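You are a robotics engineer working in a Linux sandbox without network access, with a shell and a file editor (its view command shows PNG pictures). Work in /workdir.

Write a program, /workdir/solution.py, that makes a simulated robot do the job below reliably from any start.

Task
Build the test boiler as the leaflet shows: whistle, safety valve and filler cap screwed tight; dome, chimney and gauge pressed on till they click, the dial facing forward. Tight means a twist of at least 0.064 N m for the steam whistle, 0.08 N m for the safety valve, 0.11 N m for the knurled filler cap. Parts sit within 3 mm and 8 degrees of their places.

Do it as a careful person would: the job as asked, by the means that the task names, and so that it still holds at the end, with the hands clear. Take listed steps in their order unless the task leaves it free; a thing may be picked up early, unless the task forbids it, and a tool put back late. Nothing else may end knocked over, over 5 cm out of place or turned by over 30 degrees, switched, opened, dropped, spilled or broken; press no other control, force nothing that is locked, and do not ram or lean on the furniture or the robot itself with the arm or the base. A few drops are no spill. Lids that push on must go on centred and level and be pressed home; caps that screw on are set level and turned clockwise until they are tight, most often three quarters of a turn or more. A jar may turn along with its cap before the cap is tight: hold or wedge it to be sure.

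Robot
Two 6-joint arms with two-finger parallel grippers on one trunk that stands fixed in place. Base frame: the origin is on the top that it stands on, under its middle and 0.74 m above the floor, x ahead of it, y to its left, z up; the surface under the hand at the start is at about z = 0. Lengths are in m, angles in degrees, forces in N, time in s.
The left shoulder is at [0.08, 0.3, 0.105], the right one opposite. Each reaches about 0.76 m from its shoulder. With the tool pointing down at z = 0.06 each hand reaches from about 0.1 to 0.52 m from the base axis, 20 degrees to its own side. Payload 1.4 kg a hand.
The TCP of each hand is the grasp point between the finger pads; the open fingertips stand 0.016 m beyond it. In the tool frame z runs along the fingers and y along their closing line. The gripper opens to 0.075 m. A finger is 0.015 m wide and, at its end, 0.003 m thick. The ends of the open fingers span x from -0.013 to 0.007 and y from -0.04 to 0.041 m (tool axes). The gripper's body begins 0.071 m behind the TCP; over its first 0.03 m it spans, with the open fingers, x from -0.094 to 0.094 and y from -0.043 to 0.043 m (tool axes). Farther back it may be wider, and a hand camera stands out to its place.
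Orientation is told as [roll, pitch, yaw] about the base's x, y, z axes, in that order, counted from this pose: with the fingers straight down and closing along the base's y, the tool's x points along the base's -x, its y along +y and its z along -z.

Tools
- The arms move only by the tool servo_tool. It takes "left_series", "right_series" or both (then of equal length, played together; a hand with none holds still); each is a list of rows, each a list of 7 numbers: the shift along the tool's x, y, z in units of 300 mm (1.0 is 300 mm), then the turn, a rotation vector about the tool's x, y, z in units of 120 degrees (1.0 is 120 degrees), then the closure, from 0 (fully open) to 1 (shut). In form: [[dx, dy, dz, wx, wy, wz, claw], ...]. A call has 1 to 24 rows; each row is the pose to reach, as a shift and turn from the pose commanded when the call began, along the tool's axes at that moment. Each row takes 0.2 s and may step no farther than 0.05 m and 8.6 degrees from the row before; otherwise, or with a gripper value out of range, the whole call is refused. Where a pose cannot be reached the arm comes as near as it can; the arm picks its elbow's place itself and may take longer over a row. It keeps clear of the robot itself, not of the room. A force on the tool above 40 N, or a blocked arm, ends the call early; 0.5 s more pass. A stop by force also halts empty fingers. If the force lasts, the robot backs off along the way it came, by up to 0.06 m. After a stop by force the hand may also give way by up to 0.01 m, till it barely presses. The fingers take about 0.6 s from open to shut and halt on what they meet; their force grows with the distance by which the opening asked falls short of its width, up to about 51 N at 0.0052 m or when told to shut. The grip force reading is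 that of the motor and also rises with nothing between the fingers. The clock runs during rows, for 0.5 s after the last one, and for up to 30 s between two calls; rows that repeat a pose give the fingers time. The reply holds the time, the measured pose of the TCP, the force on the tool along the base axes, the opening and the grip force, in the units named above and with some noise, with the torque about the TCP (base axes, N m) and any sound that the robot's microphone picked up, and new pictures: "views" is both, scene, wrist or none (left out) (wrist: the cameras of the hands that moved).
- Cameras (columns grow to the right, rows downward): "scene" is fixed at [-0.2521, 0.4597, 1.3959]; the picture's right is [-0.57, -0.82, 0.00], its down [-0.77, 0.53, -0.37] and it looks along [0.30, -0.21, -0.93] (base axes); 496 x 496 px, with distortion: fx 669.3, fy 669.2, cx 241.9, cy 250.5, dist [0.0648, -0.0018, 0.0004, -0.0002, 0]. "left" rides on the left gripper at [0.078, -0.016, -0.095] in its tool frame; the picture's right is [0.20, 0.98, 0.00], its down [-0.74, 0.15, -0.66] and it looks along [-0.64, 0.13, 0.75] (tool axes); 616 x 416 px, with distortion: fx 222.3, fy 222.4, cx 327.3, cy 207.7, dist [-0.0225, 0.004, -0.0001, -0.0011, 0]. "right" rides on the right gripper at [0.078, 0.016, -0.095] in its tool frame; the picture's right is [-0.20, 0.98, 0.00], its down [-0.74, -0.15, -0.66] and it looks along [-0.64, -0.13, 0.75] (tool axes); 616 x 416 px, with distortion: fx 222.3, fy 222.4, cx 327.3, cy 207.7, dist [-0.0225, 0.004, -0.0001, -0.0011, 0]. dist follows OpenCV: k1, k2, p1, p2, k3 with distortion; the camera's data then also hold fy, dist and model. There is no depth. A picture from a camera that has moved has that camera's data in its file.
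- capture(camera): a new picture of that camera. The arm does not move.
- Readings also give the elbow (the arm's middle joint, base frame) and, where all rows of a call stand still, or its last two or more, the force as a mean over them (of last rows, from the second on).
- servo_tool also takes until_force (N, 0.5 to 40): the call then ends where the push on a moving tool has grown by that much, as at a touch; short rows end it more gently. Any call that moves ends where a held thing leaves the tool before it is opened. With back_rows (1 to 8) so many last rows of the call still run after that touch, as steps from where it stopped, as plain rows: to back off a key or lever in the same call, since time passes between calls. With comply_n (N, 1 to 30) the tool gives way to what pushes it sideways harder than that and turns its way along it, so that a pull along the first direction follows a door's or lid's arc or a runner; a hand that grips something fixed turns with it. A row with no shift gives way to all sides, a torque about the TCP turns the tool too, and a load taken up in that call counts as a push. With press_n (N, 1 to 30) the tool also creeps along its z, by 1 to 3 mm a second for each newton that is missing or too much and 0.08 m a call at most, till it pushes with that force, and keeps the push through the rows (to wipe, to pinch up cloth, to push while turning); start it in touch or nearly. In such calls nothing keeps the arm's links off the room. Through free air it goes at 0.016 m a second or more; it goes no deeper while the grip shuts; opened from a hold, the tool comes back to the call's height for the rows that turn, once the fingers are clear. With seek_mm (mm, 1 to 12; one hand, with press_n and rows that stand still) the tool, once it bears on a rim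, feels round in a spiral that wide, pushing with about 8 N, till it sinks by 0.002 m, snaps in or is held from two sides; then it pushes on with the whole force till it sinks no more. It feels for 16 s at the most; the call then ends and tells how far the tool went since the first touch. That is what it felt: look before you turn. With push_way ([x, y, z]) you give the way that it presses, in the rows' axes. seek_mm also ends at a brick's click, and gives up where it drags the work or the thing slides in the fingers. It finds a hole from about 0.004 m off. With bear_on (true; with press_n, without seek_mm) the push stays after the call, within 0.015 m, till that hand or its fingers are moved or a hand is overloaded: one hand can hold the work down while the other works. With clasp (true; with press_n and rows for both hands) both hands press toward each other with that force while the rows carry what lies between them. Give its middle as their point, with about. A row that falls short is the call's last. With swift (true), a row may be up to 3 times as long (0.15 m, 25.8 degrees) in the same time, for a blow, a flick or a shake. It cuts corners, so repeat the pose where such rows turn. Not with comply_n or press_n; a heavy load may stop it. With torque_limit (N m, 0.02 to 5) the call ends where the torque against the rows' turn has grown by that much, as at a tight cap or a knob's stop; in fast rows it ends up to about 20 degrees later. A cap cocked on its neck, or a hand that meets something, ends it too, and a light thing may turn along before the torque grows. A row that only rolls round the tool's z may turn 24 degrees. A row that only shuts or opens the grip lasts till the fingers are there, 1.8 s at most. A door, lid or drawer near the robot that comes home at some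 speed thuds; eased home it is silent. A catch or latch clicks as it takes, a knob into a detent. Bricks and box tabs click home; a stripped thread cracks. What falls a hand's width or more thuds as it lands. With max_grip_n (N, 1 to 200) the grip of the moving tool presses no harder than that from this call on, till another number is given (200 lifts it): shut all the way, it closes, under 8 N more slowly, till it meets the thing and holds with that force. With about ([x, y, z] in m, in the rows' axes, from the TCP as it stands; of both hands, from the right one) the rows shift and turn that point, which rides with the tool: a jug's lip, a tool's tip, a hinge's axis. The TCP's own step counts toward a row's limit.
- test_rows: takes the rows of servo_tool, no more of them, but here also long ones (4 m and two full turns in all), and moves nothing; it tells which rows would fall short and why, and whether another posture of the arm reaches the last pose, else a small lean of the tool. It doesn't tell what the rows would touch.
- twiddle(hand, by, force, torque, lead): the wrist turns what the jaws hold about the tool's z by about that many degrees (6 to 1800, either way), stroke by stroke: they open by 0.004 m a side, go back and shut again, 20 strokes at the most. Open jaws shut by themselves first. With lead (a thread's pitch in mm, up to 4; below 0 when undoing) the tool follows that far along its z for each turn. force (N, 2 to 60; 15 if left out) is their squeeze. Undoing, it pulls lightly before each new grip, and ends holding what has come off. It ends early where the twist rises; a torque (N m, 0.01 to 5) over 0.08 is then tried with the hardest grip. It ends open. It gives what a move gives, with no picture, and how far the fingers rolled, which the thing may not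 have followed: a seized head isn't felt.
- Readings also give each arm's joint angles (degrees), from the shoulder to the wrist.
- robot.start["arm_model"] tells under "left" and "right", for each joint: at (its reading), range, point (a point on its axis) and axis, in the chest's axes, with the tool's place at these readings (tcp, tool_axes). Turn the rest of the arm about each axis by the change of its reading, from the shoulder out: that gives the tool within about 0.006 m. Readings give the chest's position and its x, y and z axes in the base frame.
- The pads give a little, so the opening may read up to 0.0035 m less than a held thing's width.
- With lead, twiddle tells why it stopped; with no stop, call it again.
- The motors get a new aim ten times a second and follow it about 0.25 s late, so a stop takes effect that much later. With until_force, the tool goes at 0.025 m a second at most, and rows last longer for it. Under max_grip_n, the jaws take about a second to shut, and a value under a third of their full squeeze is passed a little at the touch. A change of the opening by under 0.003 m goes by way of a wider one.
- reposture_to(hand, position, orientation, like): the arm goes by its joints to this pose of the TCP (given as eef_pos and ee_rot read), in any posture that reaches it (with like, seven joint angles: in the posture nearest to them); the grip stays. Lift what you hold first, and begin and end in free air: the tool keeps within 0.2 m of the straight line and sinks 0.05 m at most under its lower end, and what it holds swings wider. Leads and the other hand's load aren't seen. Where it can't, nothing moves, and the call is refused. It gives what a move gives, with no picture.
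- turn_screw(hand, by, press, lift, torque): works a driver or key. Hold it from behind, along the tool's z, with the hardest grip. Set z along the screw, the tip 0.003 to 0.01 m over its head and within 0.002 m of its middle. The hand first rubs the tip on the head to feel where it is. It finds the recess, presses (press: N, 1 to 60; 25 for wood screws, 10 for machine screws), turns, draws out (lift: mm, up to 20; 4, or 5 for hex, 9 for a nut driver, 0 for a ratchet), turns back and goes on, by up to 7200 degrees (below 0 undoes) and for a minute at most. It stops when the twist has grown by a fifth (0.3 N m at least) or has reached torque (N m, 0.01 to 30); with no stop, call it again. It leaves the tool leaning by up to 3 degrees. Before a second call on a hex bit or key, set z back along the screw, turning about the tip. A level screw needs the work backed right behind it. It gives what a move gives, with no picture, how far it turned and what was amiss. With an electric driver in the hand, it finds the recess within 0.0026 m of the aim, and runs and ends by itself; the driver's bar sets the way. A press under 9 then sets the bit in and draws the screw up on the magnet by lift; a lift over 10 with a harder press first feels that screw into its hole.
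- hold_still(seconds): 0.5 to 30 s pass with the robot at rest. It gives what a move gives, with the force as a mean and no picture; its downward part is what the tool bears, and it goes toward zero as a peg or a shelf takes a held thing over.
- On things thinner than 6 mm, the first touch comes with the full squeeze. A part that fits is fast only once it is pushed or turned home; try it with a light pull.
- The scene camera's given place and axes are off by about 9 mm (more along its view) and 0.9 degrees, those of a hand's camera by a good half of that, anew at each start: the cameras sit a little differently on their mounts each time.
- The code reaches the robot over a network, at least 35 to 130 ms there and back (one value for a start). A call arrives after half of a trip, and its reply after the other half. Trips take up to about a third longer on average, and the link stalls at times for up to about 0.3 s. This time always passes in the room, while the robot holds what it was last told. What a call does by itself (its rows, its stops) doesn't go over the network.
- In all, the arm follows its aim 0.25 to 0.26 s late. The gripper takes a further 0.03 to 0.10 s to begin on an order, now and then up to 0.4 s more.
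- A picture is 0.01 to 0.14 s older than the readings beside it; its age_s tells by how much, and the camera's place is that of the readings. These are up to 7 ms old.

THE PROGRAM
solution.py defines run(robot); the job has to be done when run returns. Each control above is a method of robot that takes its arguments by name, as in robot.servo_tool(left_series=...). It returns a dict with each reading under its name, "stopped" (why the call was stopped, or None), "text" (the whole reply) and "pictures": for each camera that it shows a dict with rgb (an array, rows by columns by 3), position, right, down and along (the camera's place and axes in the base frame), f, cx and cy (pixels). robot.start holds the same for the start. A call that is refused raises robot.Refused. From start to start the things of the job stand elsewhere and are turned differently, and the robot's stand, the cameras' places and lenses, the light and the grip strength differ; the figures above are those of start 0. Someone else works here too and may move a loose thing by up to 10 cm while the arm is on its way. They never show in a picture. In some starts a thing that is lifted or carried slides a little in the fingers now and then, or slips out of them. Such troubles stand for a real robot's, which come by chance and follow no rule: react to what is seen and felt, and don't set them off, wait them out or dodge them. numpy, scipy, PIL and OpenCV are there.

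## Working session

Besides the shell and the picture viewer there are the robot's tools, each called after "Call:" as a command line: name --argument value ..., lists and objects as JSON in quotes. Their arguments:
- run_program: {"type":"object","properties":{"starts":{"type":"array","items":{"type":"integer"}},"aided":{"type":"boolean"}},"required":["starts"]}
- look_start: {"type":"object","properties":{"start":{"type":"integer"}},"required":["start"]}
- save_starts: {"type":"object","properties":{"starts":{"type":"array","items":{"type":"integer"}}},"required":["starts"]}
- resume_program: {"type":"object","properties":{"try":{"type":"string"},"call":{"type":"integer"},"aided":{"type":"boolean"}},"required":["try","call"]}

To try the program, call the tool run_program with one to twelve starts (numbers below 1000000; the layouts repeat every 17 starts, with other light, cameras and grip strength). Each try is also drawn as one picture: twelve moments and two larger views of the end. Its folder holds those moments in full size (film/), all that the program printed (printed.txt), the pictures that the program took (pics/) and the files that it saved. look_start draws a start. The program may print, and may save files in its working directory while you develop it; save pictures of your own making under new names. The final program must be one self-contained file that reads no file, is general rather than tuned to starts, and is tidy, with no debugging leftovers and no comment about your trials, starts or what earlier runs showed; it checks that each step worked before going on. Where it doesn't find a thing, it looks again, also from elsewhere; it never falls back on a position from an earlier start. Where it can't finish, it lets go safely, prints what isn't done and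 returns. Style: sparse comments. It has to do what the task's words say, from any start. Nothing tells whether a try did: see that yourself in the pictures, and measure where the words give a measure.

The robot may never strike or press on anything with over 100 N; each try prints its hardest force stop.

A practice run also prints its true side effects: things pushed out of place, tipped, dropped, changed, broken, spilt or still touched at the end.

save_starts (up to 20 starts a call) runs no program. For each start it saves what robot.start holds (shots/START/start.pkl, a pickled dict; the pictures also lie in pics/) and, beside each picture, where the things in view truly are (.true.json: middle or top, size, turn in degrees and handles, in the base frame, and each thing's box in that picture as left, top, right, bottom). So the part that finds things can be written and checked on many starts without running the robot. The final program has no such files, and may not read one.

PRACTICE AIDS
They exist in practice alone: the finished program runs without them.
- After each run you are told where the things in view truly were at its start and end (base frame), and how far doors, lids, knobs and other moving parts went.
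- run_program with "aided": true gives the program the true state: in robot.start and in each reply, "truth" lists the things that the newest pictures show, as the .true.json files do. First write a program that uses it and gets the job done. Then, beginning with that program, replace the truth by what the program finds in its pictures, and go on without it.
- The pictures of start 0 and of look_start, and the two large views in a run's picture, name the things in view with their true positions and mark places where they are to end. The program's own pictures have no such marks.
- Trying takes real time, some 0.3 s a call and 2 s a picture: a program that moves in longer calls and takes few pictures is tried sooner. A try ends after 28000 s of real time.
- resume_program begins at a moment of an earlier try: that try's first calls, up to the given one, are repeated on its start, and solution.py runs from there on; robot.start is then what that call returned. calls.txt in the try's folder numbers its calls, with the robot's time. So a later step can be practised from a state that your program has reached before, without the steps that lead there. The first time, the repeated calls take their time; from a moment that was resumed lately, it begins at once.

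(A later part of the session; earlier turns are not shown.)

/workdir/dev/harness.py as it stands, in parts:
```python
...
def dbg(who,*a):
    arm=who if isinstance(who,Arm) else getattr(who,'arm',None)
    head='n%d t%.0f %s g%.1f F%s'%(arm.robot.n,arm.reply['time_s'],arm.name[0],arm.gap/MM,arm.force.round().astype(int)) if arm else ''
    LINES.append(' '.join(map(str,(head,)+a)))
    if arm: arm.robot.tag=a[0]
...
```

```bash
cd /workdir; cat > dev/d.sh <<'E'
#!/bin/bash
# d.sh RUN FROM_PATTERN TO_PATTERN [exclude]
sed -e 's/  */ /g; s/\[ /[/g' /workdir/runs/$1/dbg.txt | sed -n "/$2/,/$3/p" | grep -v -E "${4:-travelled|align|checkpoint}" | cut -c1-${W:-175}
E
chmod +x dev/d.sh; for r in 52 55; do echo == $r; dev/d.sh 030_start$r PLAN.burner zzz | tail -14; done; for r in 56 58 61; do echo == $r; dev/d.sh 030_start$r PLAN.barrel PLAN.whistle; done
```

```text
== 52
n59 t96 l g29.4 F[0 0 -3] corner [-1 1] 10
n61 t98 l g29.4 F[1 -2 1] look [0.53 n1111 s5.1] [0.53 n620 s1.8 g0.02] off [0.22 1.01 7.17 -9.78 -4.64 0.32] err[0.6 -1. -2. ] tilt11 hand [-5.19 0.03 -3.03 -0.51 2.51 -0.01]
n62 t101 l g29.4 F[-1 -1 2] corner in [4.31 -2.37 6.82 -10.14 -5.04 0.63]
n63 t105 l g29.4 F[0 -2 0] edge in [-3.6 -1.81 2.65 -9.64 -0.3 -0.15]
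n64 t106 l g29.4 F[4 0 0] side [2.24 4.53 3.88 -9.78 -0.6 -0.27]
n65 t111 l g29.4 F[-1 -1 4] level [-0.66 -1.1 0.95 -0.58 0.67 0.43]
n67 t113 l g29.4 F[-2 -2 4] look [0.52 n1058 s1.7] [0.47 n621 s1.4 g0.03] off [-1.54 -0.76 1.68 -0.8 0.37 -0.25] err[-0.3 -2.1 -2.3] tilt1 hand [-5.31 0.05 -2.86 -0.51 2.51 -0
n70 t117 l g36.6 F[0 1 -2] look [0.51 n1250 s1.5] [0.59 n561 s1.3 g0.01] off [0.02 -0.04 -0.02 0. -0.01 0.02] err[0. 0.4 -0. ] tilt0 hand 
n71 t117 l g36.6 F[0 1 -2] look [0.51 n1251 s0.9] [0.60 n560 s1.0] off [0.02 -0.06 -0.03 0. -0.01 0.04] err[0.1 0.4 -0. ] tilt0 hand 
 TRUE burner [0.185, 0.205, 0.02] yaw 90.0 tilt 0 z [0.012, 0.028] | firebox [0.185, 0.195, 0.03] yaw -90.0 tilt 0 z [0.0, 0.06] |
n71 t117 l g36.6 F[0 1 -2] PLAN barrel [0. 0. 42.2 180. -0. 0. ] 0.0 real 223
n77 t129 l g73.8 F[-2 -3 0] sight [0.13 n1339 s3.2 g0.03 BAD] [0.91 1.25 66.9 -0.89 0.62 0.01] err[-13. -0.2 -0. ] tilt0
 TROUBLE the barrel is not where it was
 TRUE barrel [0.22, 0.495, 0.042] yaw -96.0 tilt 0 z [0.004, 0.08] | firebox [0.185, 0.195, 0.03] yaw -90.0 tilt 0 z [0.0, 0.06] |
== 55
n22 t17 l g75.0 F[0 -2 -2] PLAN burner [0. 0. 25. 180. -0. 0.] 180.0 real 48
n29 t40 l g48.1 F[1 0 1] sight [0.16 n732 s3.4 g-0.01 BAD] [-0.3 0.56 44.4 -0.21 -0.39 0.1 ] err[-20. -67. 0.] tilt0
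 TROUBLE the burner is not where it was
 TRUE burner [0.154, 0.515, 0.012] yaw -87.0 tilt 0 z [0.004, 0.02] | firebox [0.185, 0.195, 0.03] yaw -90.0 tilt 0 z [0.0, 0.06] |
n31 t40 l g48.1 F[1 0 1] PLAN barrel [0. 1.55 41.96 162. -0. -0. ] 0.0 real 71
n36 t46 l g73.8 F[-3 -1 -2] sight [0.29 n1267 s1.5 g0.00] [8.87 -17.39 73.39 -3.47 3.58 1.75] err[0.2 -0. 0. ] tilt0
n38 t51 l g73.8 F[0 0 1] sight [0.28 n1296 s1.3 g0.00] [-2.67 -6.09 14.19 -0.07 -0.47 -0.49] err[0.1 0. 0. ] tilt0
n40 t54 l g73.8 F[-1 0 2] sight [0.28 n1276 s3.2 g0.04] [-0.88 -0.84 1.67 0.12 -0.05 -0.06] err[0.1 0.1 0. ] tilt0
n42 t60 l g73.8 F[0 -1 0] sight [0.27 n1193 s1.9 g0.01] [0.15 0.29 -1.95 0.4 -0.05 0.09] err[0.1 0.1 0. ] tilt0
n44 t62 l g55.5 F[-1 -1 0] held [0.25 n1144 s0.8] [-0.14 0.05 -1.73 0.82 0.01 0.01] err[0.3 -0. -0.2] tilt0 swell -0.002
n45 t66 l g55.0 F[0 -1 -2] corner [-1 -1] 7
n50 t73 l g55.0 F[2 1 -4] look [0.42 n318 s3.3] [0.27 n1362 s3.8 g0.16 JOLT] off [38.41 -4.58 38.33 17.6 -5.74 0.61] err[-2.1 -21.5 7.4] tilt24 hand [-1.02 -0.09 13.51 0.77 0.
 TROUBLE the left arm cannot reach its goal
 TRUE barrel [0.17, 0.192, 0.103] yaw -90.0 tilt 24 z [0.052, 0.153] | firebox [0.185, 0.195, 0.03] yaw -90.0 tilt 0 z [0.0, 0.06] |
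== 56
n60 t92 r g37.6 F[0 1 -2] PLAN barrel [0. 0. 42.2 180. -0. 0. ] 0.0 real 186
n65 t100 r g74.4 F[-1 -5 -2] sight [0.43 n1311 s1.5 g0.00] [0.56 5.63 64.79 -2.94 3.66 -0.7 ] err[-1. 1.1 0. ] tilt0
n67 t104 r g74.4 F[0 3 2] sight [0.42 n1405 s1.4 g0.00] [2.05 1.05 25. -0.87 0.81 0.18] err[-1.2 0.8 0. ] tilt0
n69 t107 r g74.4 F[1 2 1] sight [0.37 n1306 s1.0 g0.00] [0.38 0.89 6.03 -0.03 0.53 -0.17] err[-1.3 0.6 0. ] tilt0
n72 t115 r g74.4 F[0 0 0] sight [0.36 n1205 s2.8 g0.02] [-0.55 1.11 -1.95 0.14 -0.22 -0.01] err[-1.3 0.8 0. ] tilt0
n74 t118 r g55.5 F[-1 -1 0] held [0.34 n1201 s1.0] [-0.47 0.01 -2.19 0.59 -0.17 0.04] err[-0.1 0.6 0.1] tilt0 swell -0.001
n75 t120 r g55.5 F[-2 -4 -7] corner [1 1] 10
n79 t124 r g55.5 F[2 2 -4] look [0.00 n0 s0.0 BAD] [0.39 n1200 s0.7 g0.00] off [-5.84 -3.28 33.43 -9.76 2.38 -0.37] err[-1.9 -0.6 0.8] tilt11 hand [-0.47 0.01 -2.19 0.59 -0.17
n81 t127 r g55.5 F[0 -1 -5] look [0.53 n77 s1.1] [0.41 n1199 s1.0 g0.00] off [-7.87 -2.55 21.35 -10.17 2.85 -0.09] err[-0.8 -0.8 0.7] tilt11 hand [-0.44 0.01 -2.22 0.59 -0.16 
n82 t131 r g55.5 F[0 0 -4] corner in [-5.98 -1.95 11.32 -9.88 2.8 -0.46]
n83 t135 r g55.5 F[-2 -1 -5] edge in [2.15 -1.23 7.43 -9.6 1.35 -0.44]
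n84 t137 r g55.5 F[-2 -2 -7] side [2.3 -0.63 5.71 -10.7 -0.16 0.07]
n85 t142 r g55.5 F[-2 0 0] level [1.19 1.96 0.8 -0.06 -0.67 -0.16]
n87 t143 r g55.5 F[3 1 -1] look [0.73 n116 s1.7] [0.34 n1200 s0.7 g0.00] off [0.85 0.3 1.29 0.06 -0.43 -0.11] err[-0.7 -0.4 1.3] tilt1 hand [-0.42 0.01 -2.24 0.59 -0.16 0.03]
n91 t151 r g62.4 F[-2 -1 -2] look [0.85 n293 s1.5] [0.40 n1296 s2.5 g0.06] off [0.22 0.09 -0.01 0.03 -0.09 0.09] err[0.1 0. -0. ] tilt0 hand 
n92 t151 r g62.4 F[-2 -1 -2] look [0.86 n293 s0.5] [0.40 n1297 s1.8] [0.41 n1296 s1.2] off [0.38 0.17 -0.02 0.05 -0.16 0.1 ] err[0.1 -0.1 -0. ] tilt0 hand 
 TRUE barrel [0.185, -0.195, 0.074] yaw -90.0 tilt 0 z [0.036, 0.112] | firebox [0.185, -0.205, 0.03] yaw -90.0 tilt 0 z [0.0, 0.06] |
n92 t151 r g62.4 F[-2 -1 -2] PLAN whistle [0. 0. 33. 142.8 -109.58 0. ] 29.999999999999996 real 300
== 58
n61 t97 r g37.4 F[0 0 -3] PLAN barrel [0. 0. 42.2 180. -0. 0. ] 0.0 real 192
n66 t104 r g74.0 F[-2 -5 -2] sight [0.40 n1273 s2.5 g-0.00] [8.8 3.46 73.53 -3.44 5.37 0.09] err[1.1 -0.1 0. ] tilt0
n68 t109 r g74.0 F[1 4 0] sight [0.33 n1390 s3.4 g0.04] [1.13 -0.57 18.67 -0.47 0.45 -0.12] err[0.8 0.3 0. ] tilt0
n70 t112 r g74.0 F[0 0 1] sight [0.33 n1209 s2.1 g0.01] [-0.2 -0.93 2.41 -0.35 0.19 -0.06] err[0.6 0.1 0. ] tilt0
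n72 t119 r g74.0 F[-1 -3 -1] sight [0.30 n1119 s1.0 g0.20 JOLT] [-0.54 -1.8 -0.76 0.16 -0.48 -0.08] err[2.6 -0.9 0.1] tilt0
n74 t121 r g55.6 F[-1 -4 2] held [0.29 n1131 s1.3] [-0.29 0. -0.8 0.24 -0.12 -0.01] err[1.5 -0.8 0.3] tilt0 swell -0.003
n75 t124 r g55.6 F[-3 -4 -7] corner [1 1] 10
n79 t128 r g55.6 F[1 2 -4] look [0.77 n112 s0.5] [0.33 n1128 s1.4 g0.01] off [-6.11 -2.78 37.06 -9.99 2.57 -0.11] err[-1.2 -0.4 0.4] tilt11 hand [-0.32 -0. -0.77 0.24 -0.12 -0
n81 t131 r g55.6 F[0 0 -5] look [0.71 n113 s1.1] [0.31 n1132 s0.8 g0.00] off [-6.88 -3.04 20.15 -10.3 2.78 -0.27] err[-1.3 -0.8 0.5] tilt11 hand [-0.32 -0. -0.76 0.24 -0.12 -0
n82 t136 r g55.6 F[1 -1 -4] corner in [-6.98 -2.56 9.97 -9.85 2.83 -0.09]
n83 t140 r g55.6 F[-2 0 -4] edge in [1.02 -1.24 6.82 -9.99 1.68 -0.1 ]
n84 t142 r g55.6 F[-3 -2 -6] side [0.89 -0.48 4.98 -11.12 0.22 -0.15]
n85 t147 r g55.6 F[-2 1 0] level [0.86 1.59 0.14 -0.5 -0.09 -0.13]
n87 t148 r g55.6 F[2 2 -1] look [0.75 n126 s1.1] [0.30 n1130 s1.0 g0.00] off [1.1 0.06 0.6 -0.04 0.06 -0.03] err[-0.9 0.1 -0.4] tilt1 hand [-0.29 0. -0.79 0.24 -0.12 -0.01]
n91 t158 r g62.4 F[-3 -1 -2] look [0.80 n278 s0.8] [0.39 n1304 s2.6 g0.05] off [0.23 0.17 -0.01 0.03 -0.07 0.01] err[-0.9 1. -0. ] tilt0 hand 
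n92 t158 r g62.4 F[-3 -1 -2] look [0.77 n277 s1.0] [0.39 n1302 s1.6] [0.40 n1302 s1.2] off [0.3 0.4 -0.01 0.08 -0.14 0.01] err[-0.7 1. -0. ] tilt0 hand 
 TRUE barrel [0.186, -0.196, 0.074] yaw -90.0 tilt 0 z [0.036, 0.112] | firebox [0.185, -0.205, 0.03] yaw -90.0 tilt 0 z [0.0, 0.06] |
n92 t158 r g62.4 F[-3 -1 -2] PLAN whistle [0. 0. 33. 0. 180. 0.] 135.0 real 309
== 61
n61 t98 r g37.3 F[0 0 -2] PLAN barrel [0. 0. 42.2 180. -0. 0. ] 0.0 real 185
n66 t106 r g74.2 F[-1 -5 -2] sight [0.41 n1245 s1.8 g0.00] [9.23 8.36 76.07 -6.35 7.13 0.08] err[0.2 -0. -0. ] tilt0
n68 t112 r g74.2 F[0 2 1] sight [0.39 n1436 s2.0 g0.01] [1.58 -0.42 23.04 -0.43 0.87 0.02] err[0.3 0.1 0. ] tilt0
n70 t114 r g74.2 F[0 2 2] sight [0.36 n1379 s1.7 g0.01] [0.85 -0.42 5.33 -0.2 0.59 -0.01] err[0.5 0.6 0. ] tilt0
n72 t117 r g74.2 F[0 -1 2] sight [0.36 n1326 s0.7 g-0.00] [0.67 -0.26 0.63 -0.01 0.21 -0.01] err[0.5 0.6 0. ] tilt0
n74 t119 r g55.5 F[-2 -2 3] held [0.34 n1322 s0.6] [0.52 -0. 0.3 0.04 0.27 0.02] err[0.3 0.5 -0. ] tilt0 swell 0.001
n75 t121 r g55.5 F[-2 -6 -8] corner [1 1] 10
n79 t126 r g55.5 F[2 3 -5] look [0.79 n87 s0.5] [0.42 n1322 s0.8 g0.00] off [-5.29 -5.22 32.5 -10.17 1.65 -0.16] err[-0.5 -0.6 0.9] tilt10 hand [0.51 -0.01 0.31 0.04 0.26 0.02
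n81 t129 r g55.5 F[0 0 -4] look [0.72 n119 s1.3] [0.37 n1322 s0.6 g0.00] off [-9.16 -3.93 22.73 -10.21 2.85 -0.28] err[-1.2 -0.5 1.1] tilt11 hand [0.52 -0.01 0.3 0.04 0.26 0.0
n82 t133 r g55.5 F[0 1 -5] corner in [-6.97 -1.22 9.93 -9.69 3.08 -0.06]
n83 t137 r g55.5 F[-1 -1 -5] edge in [1.46 -0.22 7.01 -9.56 1.47 -0.28]
n84 t139 r g55.5 F[-3 -2 -7] side [1.45 0.08 6.5 -10.8 -0.28 -0.14]
n85 t144 r g55.5 F[-2 0 3] level [0.84 1.8 0.46 -0.36 -0.66 -0.18]
n87 t145 r g55.5 F[3 2 0] look [0.81 n124 s0.5] [0.39 n1317 s1.5 g0.01] off [0.68 -0.2 1.16 -0.07 -0.19 -0.07] err[-1.2 0.6 0.2] tilt1 hand [0.52 -0.01 0.3 0.04 0.27 0.02]
n91 t154 r g62.6 F[-2 -1 -2] look [0.88 n277 s1.4] [0.39 n1292 s2.5 g0.06] off [0.26 0.16 -0.01 0.03 -0.08 0.06] err[0.1 -0. -0. ] tilt0 hand 
n92 t154 r g62.6 F[-2 -1 -2] look [0.86 n275 s0.7] [0.39 n1290 s1.7] [0.40 n1290 s1.2] off [0.42 0.27 -0.02 0.07 -0.16 0.08] err[0.2 -0.1 -0. ] tilt0 hand 
 TRUE barrel [0.185, -0.195, 0.074] yaw -90.0 tilt 0 z [0.036, 0.112] | firebox [0.185, -0.205, 0.03] yaw -90.0 tilt 0 z [0.0, 0.06] |
n92 t154 r g62.6 F[-2 -1 -2] PLAN whistle [0. 0. 33. 23.49 -178.46 -0. ] 119.99999999999999 real 289
```

```bash
cd /workdir; for r in 54 56 57 58 60 61; do echo == $r; grep -E "TRUE|TROUBLE" runs/030_start$r/dbg.txt | cut -c1-170; done
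```

```text
== 54
 TRUE burner [0.185, 0.205, 0.02] yaw 90.0 tilt 0 z [0.012, 0.028] | firebox [0.185, 0.195, 0.03] yaw -90.0 tilt 0 z [0.0, 0.06] |
 TRUE barrel [0.186, 0.205, 0.074] yaw -90.0 tilt 0 z [0.036, 0.112] | firebox [0.185, 0.195, 0.03] yaw -90.0 tilt 0 z [0.0, 0.06] |
 TRUE whistle [0.185, 0.249, 0.123] yaw -31.0 tilt 0 z [0.103, 0.142] | barrel [0.185, 0.205, 0.074] yaw -90.0 tilt 0 z [0.036, 0.112] |
 TRUE valve [0.185, 0.161, 0.119] yaw -63.0 tilt 0 z [0.103, 0.135] | barrel [0.185, 0.205, 0.074] yaw -90.0 tilt 0 z [0.036, 0.112] |
 TRUE cap [0.185, 0.119, 0.113] yaw -180.0 tilt 0 z [0.103, 0.122] | barrel [0.185, 0.205, 0.074] yaw -90.0 tilt 0 z [0.036, 0.112] |
 TRUE dome [0.185, 0.205, 0.117] yaw -31.0 tilt 0 z [0.103, 0.131] | barrel [0.185, 0.205, 0.074] yaw -90.0 tilt 0 z [0.036, 0.112] |
 TROUBLE the chimney does not go on its stud
 TRUE chimney [0.185, 0.288, 0.149] yaw 2.0 tilt 2 z [0.113, 0.186] | firebox [0.185, 0.195, 0.03] yaw -90.0 tilt 0 z [0.0, 0.06] |
 TRUE gauge [0.155, 0.077, 0.075] yaw -90.0 tilt 0 z [0.052, 0.097] | firebox [0.185, 0.195, 0.03] yaw -90.0 tilt 0 z [0.0, 0.06] |
== 56
 TRUE burner [0.185, -0.195, 0.02] yaw -90.0 tilt 0 z [0.012, 0.028] | firebox [0.185, -0.205, 0.03] yaw -90.0 tilt 0 z [0.0, 0.06] |
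 TRUE barrel [0.185, -0.195, 0.074] yaw -90.0 tilt 0 z [0.036, 0.112] | firebox [0.185, -0.205, 0.03] yaw -90.0 tilt 0 z [0.0, 0.06] |
 TRUE whistle [0.185, -0.151, 0.123] yaw -60.0 tilt 0 z [0.103, 0.142] | barrel [0.185, -0.195, 0.074] yaw -90.0 tilt 0 z [0.036, 0.112] |
 TRUE valve [0.185, -0.239, 0.119] yaw -31.0 tilt 0 z [0.103, 0.135] | barrel [0.185, -0.195, 0.074] yaw -90.0 tilt 0 z [0.036, 0.112] |
 TROUBLE the right arm cannot reach its goal
 TRUE cap [0.211, -0.283, 0.119] yaw -166.0 tilt 27 z [0.106, 0.133] | firebox [0.185, -0.205, 0.03] yaw -90.0 tilt 0 z [0.0, 0.06] |
 TROUBLE the dome does not go on its stud
 TRUE dome [0.185, -0.196, 0.13] yaw -45.0 tilt 3 z [0.115, 0.145] | firebox [0.186, -0.204, 0.03] yaw -90.0 tilt 0 z [0.0, 0.06] |
 TROUBLE the chimney does not click
 TRUE chimney [0.193, -0.1, 0.113] yaw -1.0 tilt 1 z [0.076, 0.149] | firebox [0.186, -0.204, 0.03] yaw -90.0 tilt 0 z [0.0, 0.06] |
== 57
 TRUE burner [0.185, 0.205, 0.02] yaw 90.0 tilt 0 z [0.012, 0.028] | firebox [0.185, 0.195, 0.03] yaw -90.0 tilt 0 z [0.0, 0.06] |
 TRUE barrel [0.185, 0.205, 0.074] yaw -90.0 tilt 0 z [0.036, 0.112] | firebox [0.185, 0.195, 0.03] yaw -90.0 tilt 0 z [0.0, 0.06] |
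 TRUE whistle [0.185, 0.249, 0.123] yaw -29.0 tilt 0 z [0.103, 0.142] | barrel [0.185, 0.205, 0.074] yaw -90.0 tilt 0 z [0.036, 0.112] |
 TRUE valve [0.185, 0.161, 0.119] yaw -60.0 tilt 0 z [0.103, 0.135] | barrel [0.185, 0.205, 0.074] yaw -90.0 tilt 0 z [0.036, 0.112] |
 TRUE cap [0.185, 0.119, 0.113] yaw 180.0 tilt 0 z [0.103, 0.122] | barrel [0.185, 0.205, 0.074] yaw -90.0 tilt 0 z [0.036, 0.112] |
 TRUE dome [0.185, 0.205, 0.117] yaw -30.0 tilt 0 z [0.103, 0.131] | barrel [0.185, 0.205, 0.074] yaw -90.0 tilt 0 z [0.036, 0.112] |
 TROUBLE the chimney does not go on its stud
 TRUE chimney [0.197, 0.294, 0.141] yaw 2.0 tilt 5 z [0.103, 0.178] | firebox [0.187, 0.197, 0.03] yaw -91.0 tilt 0 z [0.0, 0.06] |
 TRUE gauge [0.156, 0.08, 0.075] yaw -90.0 tilt 0 z [0.052, 0.097] | firebox [0.187, 0.197, 0.03] yaw -91.0 tilt 0 z [0.0, 0.06] |
== 58
 TRUE burner [0.185, -0.195, 0.02] yaw -90.0 tilt 0 z [0.012, 0.028] | firebox [0.185, -0.205, 0.03] yaw -90.0 tilt 0 z [0.0, 0.06] |
 TRUE barrel [0.186, -0.196, 0.074] yaw -90.0 tilt 0 z [0.036, 0.112] | firebox [0.185, -0.205, 0.03] yaw -90.0 tilt 0 z [0.0, 0.06] |
 TRUE whistle [0.185, -0.151, 0.123] yaw 45.0 tilt 0 z [0.103, 0.142] | barrel [0.185, -0.195, 0.074] yaw -90.0 tilt 0 z [0.036, 0.112] |
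 TRUE valve [0.185, -0.239, 0.119] yaw -30.0 tilt 0 z [0.103, 0.135] | barrel [0.185, -0.195, 0.074] yaw -90.0 tilt 0 z [0.036, 0.112] |
 TRUE cap [0.193, -0.281, 0.118] yaw -43.0 tilt 7 z [0.107, 0.13] | barrel [0.193, -0.195, 0.08] yaw -87.0 tilt 7 z [0.038, 0.121] |
 TROUBLE the dome does not click
 TRUE dome [0.183, -0.196, 0.123] yaw 74.0 tilt 2 z [0.109, 0.138] | firebox [0.185, -0.205, 0.03] yaw -90.0 tilt 0 z [0.0, 0.06] |
 TROUBLE the chimney does not go on its stud
 TRUE chimney [0.186, -0.112, 0.154] yaw 36.0 tilt 1 z [0.117, 0.19] | firebox [0.185, -0.205, 0.03] yaw -90.0 tilt 0 z [0.0, 0.06] |
 TROUBLE the right arm was stopped
 TRUE gauge [0.155, -0.321, 0.086] yaw -90.0 tilt 3 z [0.063, 0.11] | firebox [0.185, -0.205, 0.03] yaw -90.0 tilt 0 z [0.0, 0.06] |
== 60
 TRUE burner [0.185, 0.205, 0.02] yaw 90.0 tilt 0 z [0.012, 0.028] | firebox [0.185, 0.195, 0.03] yaw -90.0 tilt 0 z [0.0, 0.06] |
 TRUE barrel [0.185, 0.206, 0.074] yaw -90.0 tilt 0 z [0.036, 0.112] | firebox [0.185, 0.195, 0.03] yaw -90.0 tilt 0 z [0.0, 0.06] |
 TRUE whistle [0.185, 0.249, 0.123] yaw 0.0 tilt 0 z [0.103, 0.142] | barrel [0.185, 0.205, 0.074] yaw -90.0 tilt 0 z [0.036, 0.112] |
 TRUE valve [0.185, 0.161, 0.119] yaw -75.0 tilt 0 z [0.103, 0.135] | barrel [0.185, 0.205, 0.074] yaw -90.0 tilt 0 z [0.036, 0.112] |
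 TRUE cap [0.184, 0.119, 0.113] yaw -146.0 tilt 0 z [0.103, 0.122] | barrel [0.185, 0.205, 0.074] yaw -90.0 tilt 0 z [0.036, 0.112] |
 TRUE dome [0.185, 0.205, 0.117] yaw -75.0 tilt 0 z [0.103, 0.131] | barrel [0.185, 0.205, 0.074] yaw -90.0 tilt 0 z [0.036, 0.112] |
 TRUE chimney [0.185, 0.291, 0.139] yaw 0.0 tilt 0 z [0.103, 0.175] | barrel [0.185, 0.205, 0.074] yaw -90.0 tilt 0 z [0.036, 0.112] |
 TROUBLE the gauge does not go on its stud
 TRUE gauge [0.155, 0.075, 0.086] yaw -90.0 tilt 1 z [0.064, 0.109] | firebox [0.185, 0.195, 0.03] yaw -90.0 tilt 0 z [0.0, 0.06] |
== 61
 TRUE burner [0.185, -0.195, 0.02] yaw -91.0 tilt 0 z [0.012, 0.028] | firebox [0.185, -0.205, 0.03] yaw -90.0 tilt 0 z [0.0, 0.06] |
 TRUE barrel [0.185, -0.195, 0.074] yaw -90.0 tilt 0 z [0.036, 0.112] | firebox [0.185, -0.205, 0.03] yaw -90.0 tilt 0 z [0.0, 0.06] |
 TRUE whistle [0.185, -0.151, 0.123] yaw 30.0 tilt 0 z [0.103, 0.142] | barrel [0.185, -0.195, 0.074] yaw -90.0 tilt 0 z [0.036, 0.112] |
 TRUE valve [0.185, -0.239, 0.119] yaw -51.0 tilt 0 z [0.103, 0.135] | barrel [0.185, -0.195, 0.074] yaw -90.0 tilt 0 z [0.036, 0.112] |
 TROUBLE the cap has come off its stud
 TRUE cap [0.177, -0.282, 0.118] yaw -51.0 tilt 11 z [0.106, 0.13] | firebox [0.185, -0.205, 0.03] yaw -90.0 tilt 0 z [0.0, 0.06] |
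 TROUBLE the dome is not between the fingers
 TRUE dome [0.223, -0.464, 0.018] yaw -101.0 tilt 0 z [0.004, 0.032] | firebox [0.185, -0.205, 0.03] yaw -90.0 tilt 0 z [0.0, 0.06] |
 TROUBLE the chimney does not go on its stud
 TRUE chimney [0.181, -0.111, 0.153] yaw 17.0 tilt 1 z [0.117, 0.189] | firebox [0.185, -0.205, 0.03] yaw -90.0 tilt 0 z [0.0, 0.06] |
 TROUBLE the right arm was stopped
 TRUE gauge [0.161, -0.323, 0.098] yaw -90.0 tilt 0 z [0.076, 0.121] | firebox [0.185, -0.205, 0.03] yaw -90.0 tilt 0 z [0.0, 0.06] |
```

```bash
cd /workdir; for r in 56 58 61; do echo == $r; W=150 dev/d.sh 030_start$r PLAN.cap PLAN.dome "travelled|align|checkpoint|sight|look|orient"; done; echo == 54;  W=150 dev/d.sh 030_start54 PLAN.cap PLAN.dome "travelled|align|checkpoint|sight|look|orient" | tail -12
```

```text
== 56
n297 t612 r g24.9 F[-1 0 -3] PLAN cap [0. 0. 23. 46.59 -173.87 -0. ] 29.999999999999996 real 976
n308 t629 r g20.1 F[1 0 4] held [0.54 n107 s0.3] [-0.9 -0.03 -1.67 -0.03 -0. -0.2 ] err[-0.1 -1.4 -0.4] tilt0 swell -0.001
n321 t654 r g20.1 F[-1 -1 10] dipped [0. 4.5] [-1.99 3.87 8.17 -2.39 1.55 0.14] [0.1872, -0.28, 0.1305] 
n322 t654 r g20.1 F[-1 -1 10] true err[0.8 -0. 1.1] tilt3
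n322 t654 r g20.1 F[-1 -1 10] sounded [-1.94 3.89 8.09 -2.39 1.55 0.14] err[0.8 -0.1 1. ] tilt3
n329 t671 r g20.1 F[-2 -2 6] dipped [0. 0.] [0.15 1.57 7.08 -2.29 1.8 0.28] [0.1869, -0.283, 0.1297] 
n330 t671 r g20.1 F[-2 -2 6] true err[-0.1 -0.1 1. ] tilt2
n330 t671 r g20.1 F[-2 -2 6] sunk [1.25]
n331 t674 r g20.1 F[1 -1 5] sweep -19 31 141
n332 t676 r g20.1 F[2 0 2] stroke 50 [0.02 0.08 0.06] 1.15 0 []
n336 t684 r g32.1 F[1 1 1] back [0.68 n597 s1.3] [0.28 n681 s1.2] [-1.08 -0.47 0.28 0. 0.28 -0.41] err[0. -0.7 0.7] tilt0
n339 t693 r g20.7 F[2 2 0] stroke 210 [0.01 -0.13 0.07] 1.25 0 []
n343 t701 r g31.6 F[1 0 0] back [0.67 n613 s1.8] [0.29 n659 s1.7] [-1.95 0.83 -0.31 0.05 -0.17 -0.6 ] err[0. -0.7 0. ] tilt0
n347 t715 r g20.3 F[2 2 0] stroke 370 [-0.05 -0.08 0.05] 1.43 0 []
n353 t731 r g20.0 F[1 0 0] stroke 530 [0.16 -0.1 0.05] 1.63 0 []
n360 t752 r g20.6 F[0 0 2] stroke 690 [0.1 -0.1 0.06] 0.85 0 []
n364 t759 r g31.4 F[3 -5 8] back [0.59 n949 s3.5] [0.08 n641 s1.1 BAD] [3.41 -6.59 2.49 -0.03 3.02 -11.92] err[11. -1.6 -5. ] tilt18
n369 t775 r g20.5 F[1 -1 9] stroke 850 [0.17 -0.1 0.1 ] 0.86 0 []
 TROUBLE the right arm cannot reach its goal
 TRUE cap [0.211, -0.283, 0.119] yaw -166.0 tilt 27 z [0.106, 0.133] | firebox [0.185, -0.205, 0.03] yaw -90.0 tilt 0 z [0.0, 0.06] |
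n378 t795 r g0.0 F[0 -1 -1] STOP ['stopped in row 14 (right hand): the held thing left the tool; the commanded pose is now the measured one']
n380 t802 r g0.0 F[0 0 0] PLAN dome [0. 0. 22. 155.88 -90. 0. ] 45.0 real 1201
== 58
n310 t669 r g23.9 F[-1 0 -2] PLAN cap [0. 0. 23. 23.49 -178.46 -0. ] 45.0 real 1032
n321 t684 r g20.2 F[0 0 4] held [0.51 n101 s0.4] [-0.63 -0.01 0.28 0.03 0.22 -0.01] err[0.6 0.1 -0.3] tilt0 swell -0.001
n334 t709 r g20.2 F[0 0 8] dipped [0. 4.5] [-1.06 4.27 8.49 -2.31 1.62 0.33] [0.1894, -0.2782, 0.133] 
n335 t709 r g20.2 F[0 0 8] true err[1. 1. 1.4] tilt3
n335 t709 r g20.2 F[0 0 8] sounded [-0.74 4.27 8.05 -2.31 1.63 0.33] err[1.2 0.7 0.9] tilt3
n344 t732 r g20.3 F[-3 -1 7] dipped [0. 0.] [-0.65 0.21 6.3 -2.06 2.02 -0.34] [0.1867, -0.2814, 0.1313] 
n345 t732 r g20.3 F[-3 -1 7] true err[0.2 -0.1 0.2] tilt0
n345 t732 r g20.3 F[-3 -1 7] sunk [1.75]
n346 t735 r g20.2 F[3 2 4] sweep -8 42 152
n347 t738 r g20.2 F[2 0 2] stroke 50 [0.14 0.05 0. ] 1.65 0 []
n351 t745 r g32.2 F[2 0 2] back [0.52 n731 s1.2] [0.28 n611 s1.1] [-2.22 -0.15 0.94 -0.3 0.1 -0.44] err[0.1 -0.6 0.7] tilt0
n355 t759 r g20.8 F[2 0 0] stroke 210 [0.1 -0.15 0.06] 1.53 0 []
n359 t767 r g31.7 F[1 -1 2] back [0.58 n725 s1.1] [0.28 n633 s1.2] [-0.84 -0.88 -0.32 0.05 0.19 -0.4 ] err[-0. 0.3 0. ] tilt0
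n362 t776 r g20.0 F[1 0 1] stroke 370 [0.11 -0.19 0.06] 1.81 0 []
n368 t792 r g20.4 F[2 2 0] stroke 530 [-0.07 -0.14 0.08] 1.18 0 []
n374 t807 r g20.6 F[2 -1 0] stroke 690 [0.06 -0.14 0.07] 1.47 0 []
n378 t815 r g31.6 F[2 0 2] back [0.62 n685 s1.4] [0.26 n635 s1.0] [-0.12 -0.23 -0.55 0.06 0.07 -0.14] err[-0. 0.3 0. ] tilt0
n381 t824 r g20.4 F[0 0 0] stroke 850 [0.11 -0.13 0.06] 1.43 0 []
n388 t846 r g20.5 F[2 1 1] stroke 1010 [-0.01 -0.13 0.12] 1.85 0 []
n396 t868 r g20.8 F[1 1 3] stroke 1170 [0.11 -0.18 0.06] 0.94 0 []
n404 t892 r g20.8 F[3 1 1] stroke 1330 [0.08 -0.22 0.1 ] 5.51 0 []
n412 t914 r g21.0 F[0 -3 5] stroke 1485 [0.2 -0.31 0.43] 4.21 1 []
n417 t928 r g21.0 F[2 0 0] stroke 1530 [0.25 -0.38 0.38] 3.26 2 []
 TRUE cap [0.193, -0.281, 0.118] yaw -43.0 tilt 7 z [0.107, 0.13] | barrel [0.193, -0.195, 0.08] yaw -87.0 tilt 7 z [0.038, 0.121] |
n421 t943 r g31.8 F[-1 1 -1] PLAN dome [0. 0. 22. 0. 180. 0.] 165.0 real 1373
== 61
n319 t686 r g23.5 F[0 -1 -1] PLAN cap [0. 0. 23. 23.49 -178.46 -0. ] 75.0 real 1028
n331 t703 r g20.4 F[1 -2 4] held [0.58 n100 s0.6] [0.12 -0.09 -0.38 -0. -0.22 -0.35] err[1.2 -1. -0.4] tilt0 swell -0.002
n345 t734 r g20.4 F[-1 -1 7] dipped [0. 4.5] [-1.7 3.98 8.19 -1.15 2.53 0.51] [0.1869, -0.2791, 0.1317] 
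n346 t734 r g20.4 F[-1 -1 7] true err[0.9 0.7 0.1] tilt4
n346 t734 r g20.4 F[-1 -1 7] sounded [-1.71 3.98 8.19 -1.15 2.53 0.51] err[0.9 0.7 0.1] tilt4
n355 t757 r g20.4 F[-2 0 8] dipped [0. 0.] [-0.42 0.26 6.5 -1.03 2.74 0.06] [0.1871, -0.283, 0.13] 
n356 t757 r g20.4 F[-2 0 8] true err[0.2 -0.3 0.4] tilt0
n356 t757 r g20.4 F[-2 0 8] sunk [1.7]
n357 t760 r g20.4 F[2 1 3] sweep -6 74 154
n358 t764 r g20.3 F[2 2 2] stroke 80 [-0.08 -0.1 0.07] 1.24 0 []
n362 t772 r g32.2 F[2 1 1] back [0.56 n699 s1.7] [0.28 n609 s0.8] [-1.27 1.49 0.08 -0.5 0.3 -0.61] err[0.1 0.3 0.6] tilt0
n365 t780 r g20.7 F[1 0 1] stroke 240 [0.13 -0.15 0.04] 1.02 0 []
n369 t788 r g31.8 F[2 0 2] back [0.65 n659 s1.3] [0.26 n621 s1.7] [-0.51 0.13 0.87 -0.21 -0.14 -0.2 ] err[-0.9 0.3 -0.1] tilt0
n372 t797 r g20.3 F[1 -1 2] stroke 400 [0.18 -0.15 0.06] 1.49 0 []
n378 t814 r g20.6 F[1 0 2] stroke 560 [0.14 -0.19 0.05] 1.22 0 []
n386 t836 r g20.6 F[0 -2 6] stroke 720 [0.11 -0.11 0.07] 1.93 0 []
n390 t844 r g31.8 F[2 6 2] back [0.67 n602 s2.6] [0.12 n703 s2.7 BAD] [14.46 8.71 -1.49 -1.42 4.52 -0.81] err[8. -0.6 -2.1] tilt11
 TROUBLE the cap has come off its stud
 TRUE cap [0.177, -0.282, 0.118] yaw -51.0 tilt 11 z [0.106, 0.13] | firebox [0.185, -0.205, 0.03] yaw -90.0 tilt 0 z [0.0, 0.06] |
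n397 t862 r g0.0 F[-2 1 -2] PLAN dome [0. 0. 22. 0. 180. 0.] 165.0 real 1228
== 54
n374 t799 l g20.9 F[2 -1 1] stroke 400 [-0.19 0.02 0.08] -1.42 0 []
n380 t816 l g20.4 F[3 -2 0] stroke 560 [-0.02 0.06 0.08] -1.03 0 []
n387 t838 l g20.3 F[0 -2 0] stroke 720 [-0.29 -0.12 0.06] -0.98 0 []
n391 t846 l g32.4 F[1 -2 1] back [0.64 n1203 s1.0] [0.42 n1336 s1.5] [-0.08 -2.1 -0.29 0.75 0.43 -0.26] err[-0. -1.7 -0.1] tilt0
n395 t860 l g20.8 F[1 -1 1] stroke 880 [-0.07 -0.11 0.05] -1.53 0 []
n401 t876 l g20.3 F[1 -1 1] stroke 1040 [-0.22 -0.15 0.08] -1.86 0 []
n407 t893 l g20.1 F[3 -1 2] stroke 1200 [0.01 0.04 0.06] -1.57 0 []
n413 t909 l g21.2 F[0 -2 0] stroke 1360 [-0.21 -0.07 0.1 ] -1.84 0 []
n419 t923 l g20.5 F[0 -3 2] stroke 1485 [-0.07 -0.03 0.4 ] -3.37 1 []
n423 t932 l g20.0 F[0 -2 1] stroke 1530 [-0.04 -0.04 0.4 ] -3.2 2 []
 TRUE cap [0.185, 0.119, 0.113] yaw -180.0 tilt 0 z [0.103, 0.122] | barrel [0.185, 0.205, 0.074] yaw -90.0 tilt 0 z [0.036, 0.112] |
n426 t938 l g32.1 F[1 1 -2] PLAN dome [0. 0. 22. 0. 180. 0.] 59.99999999999999 real 1357
```

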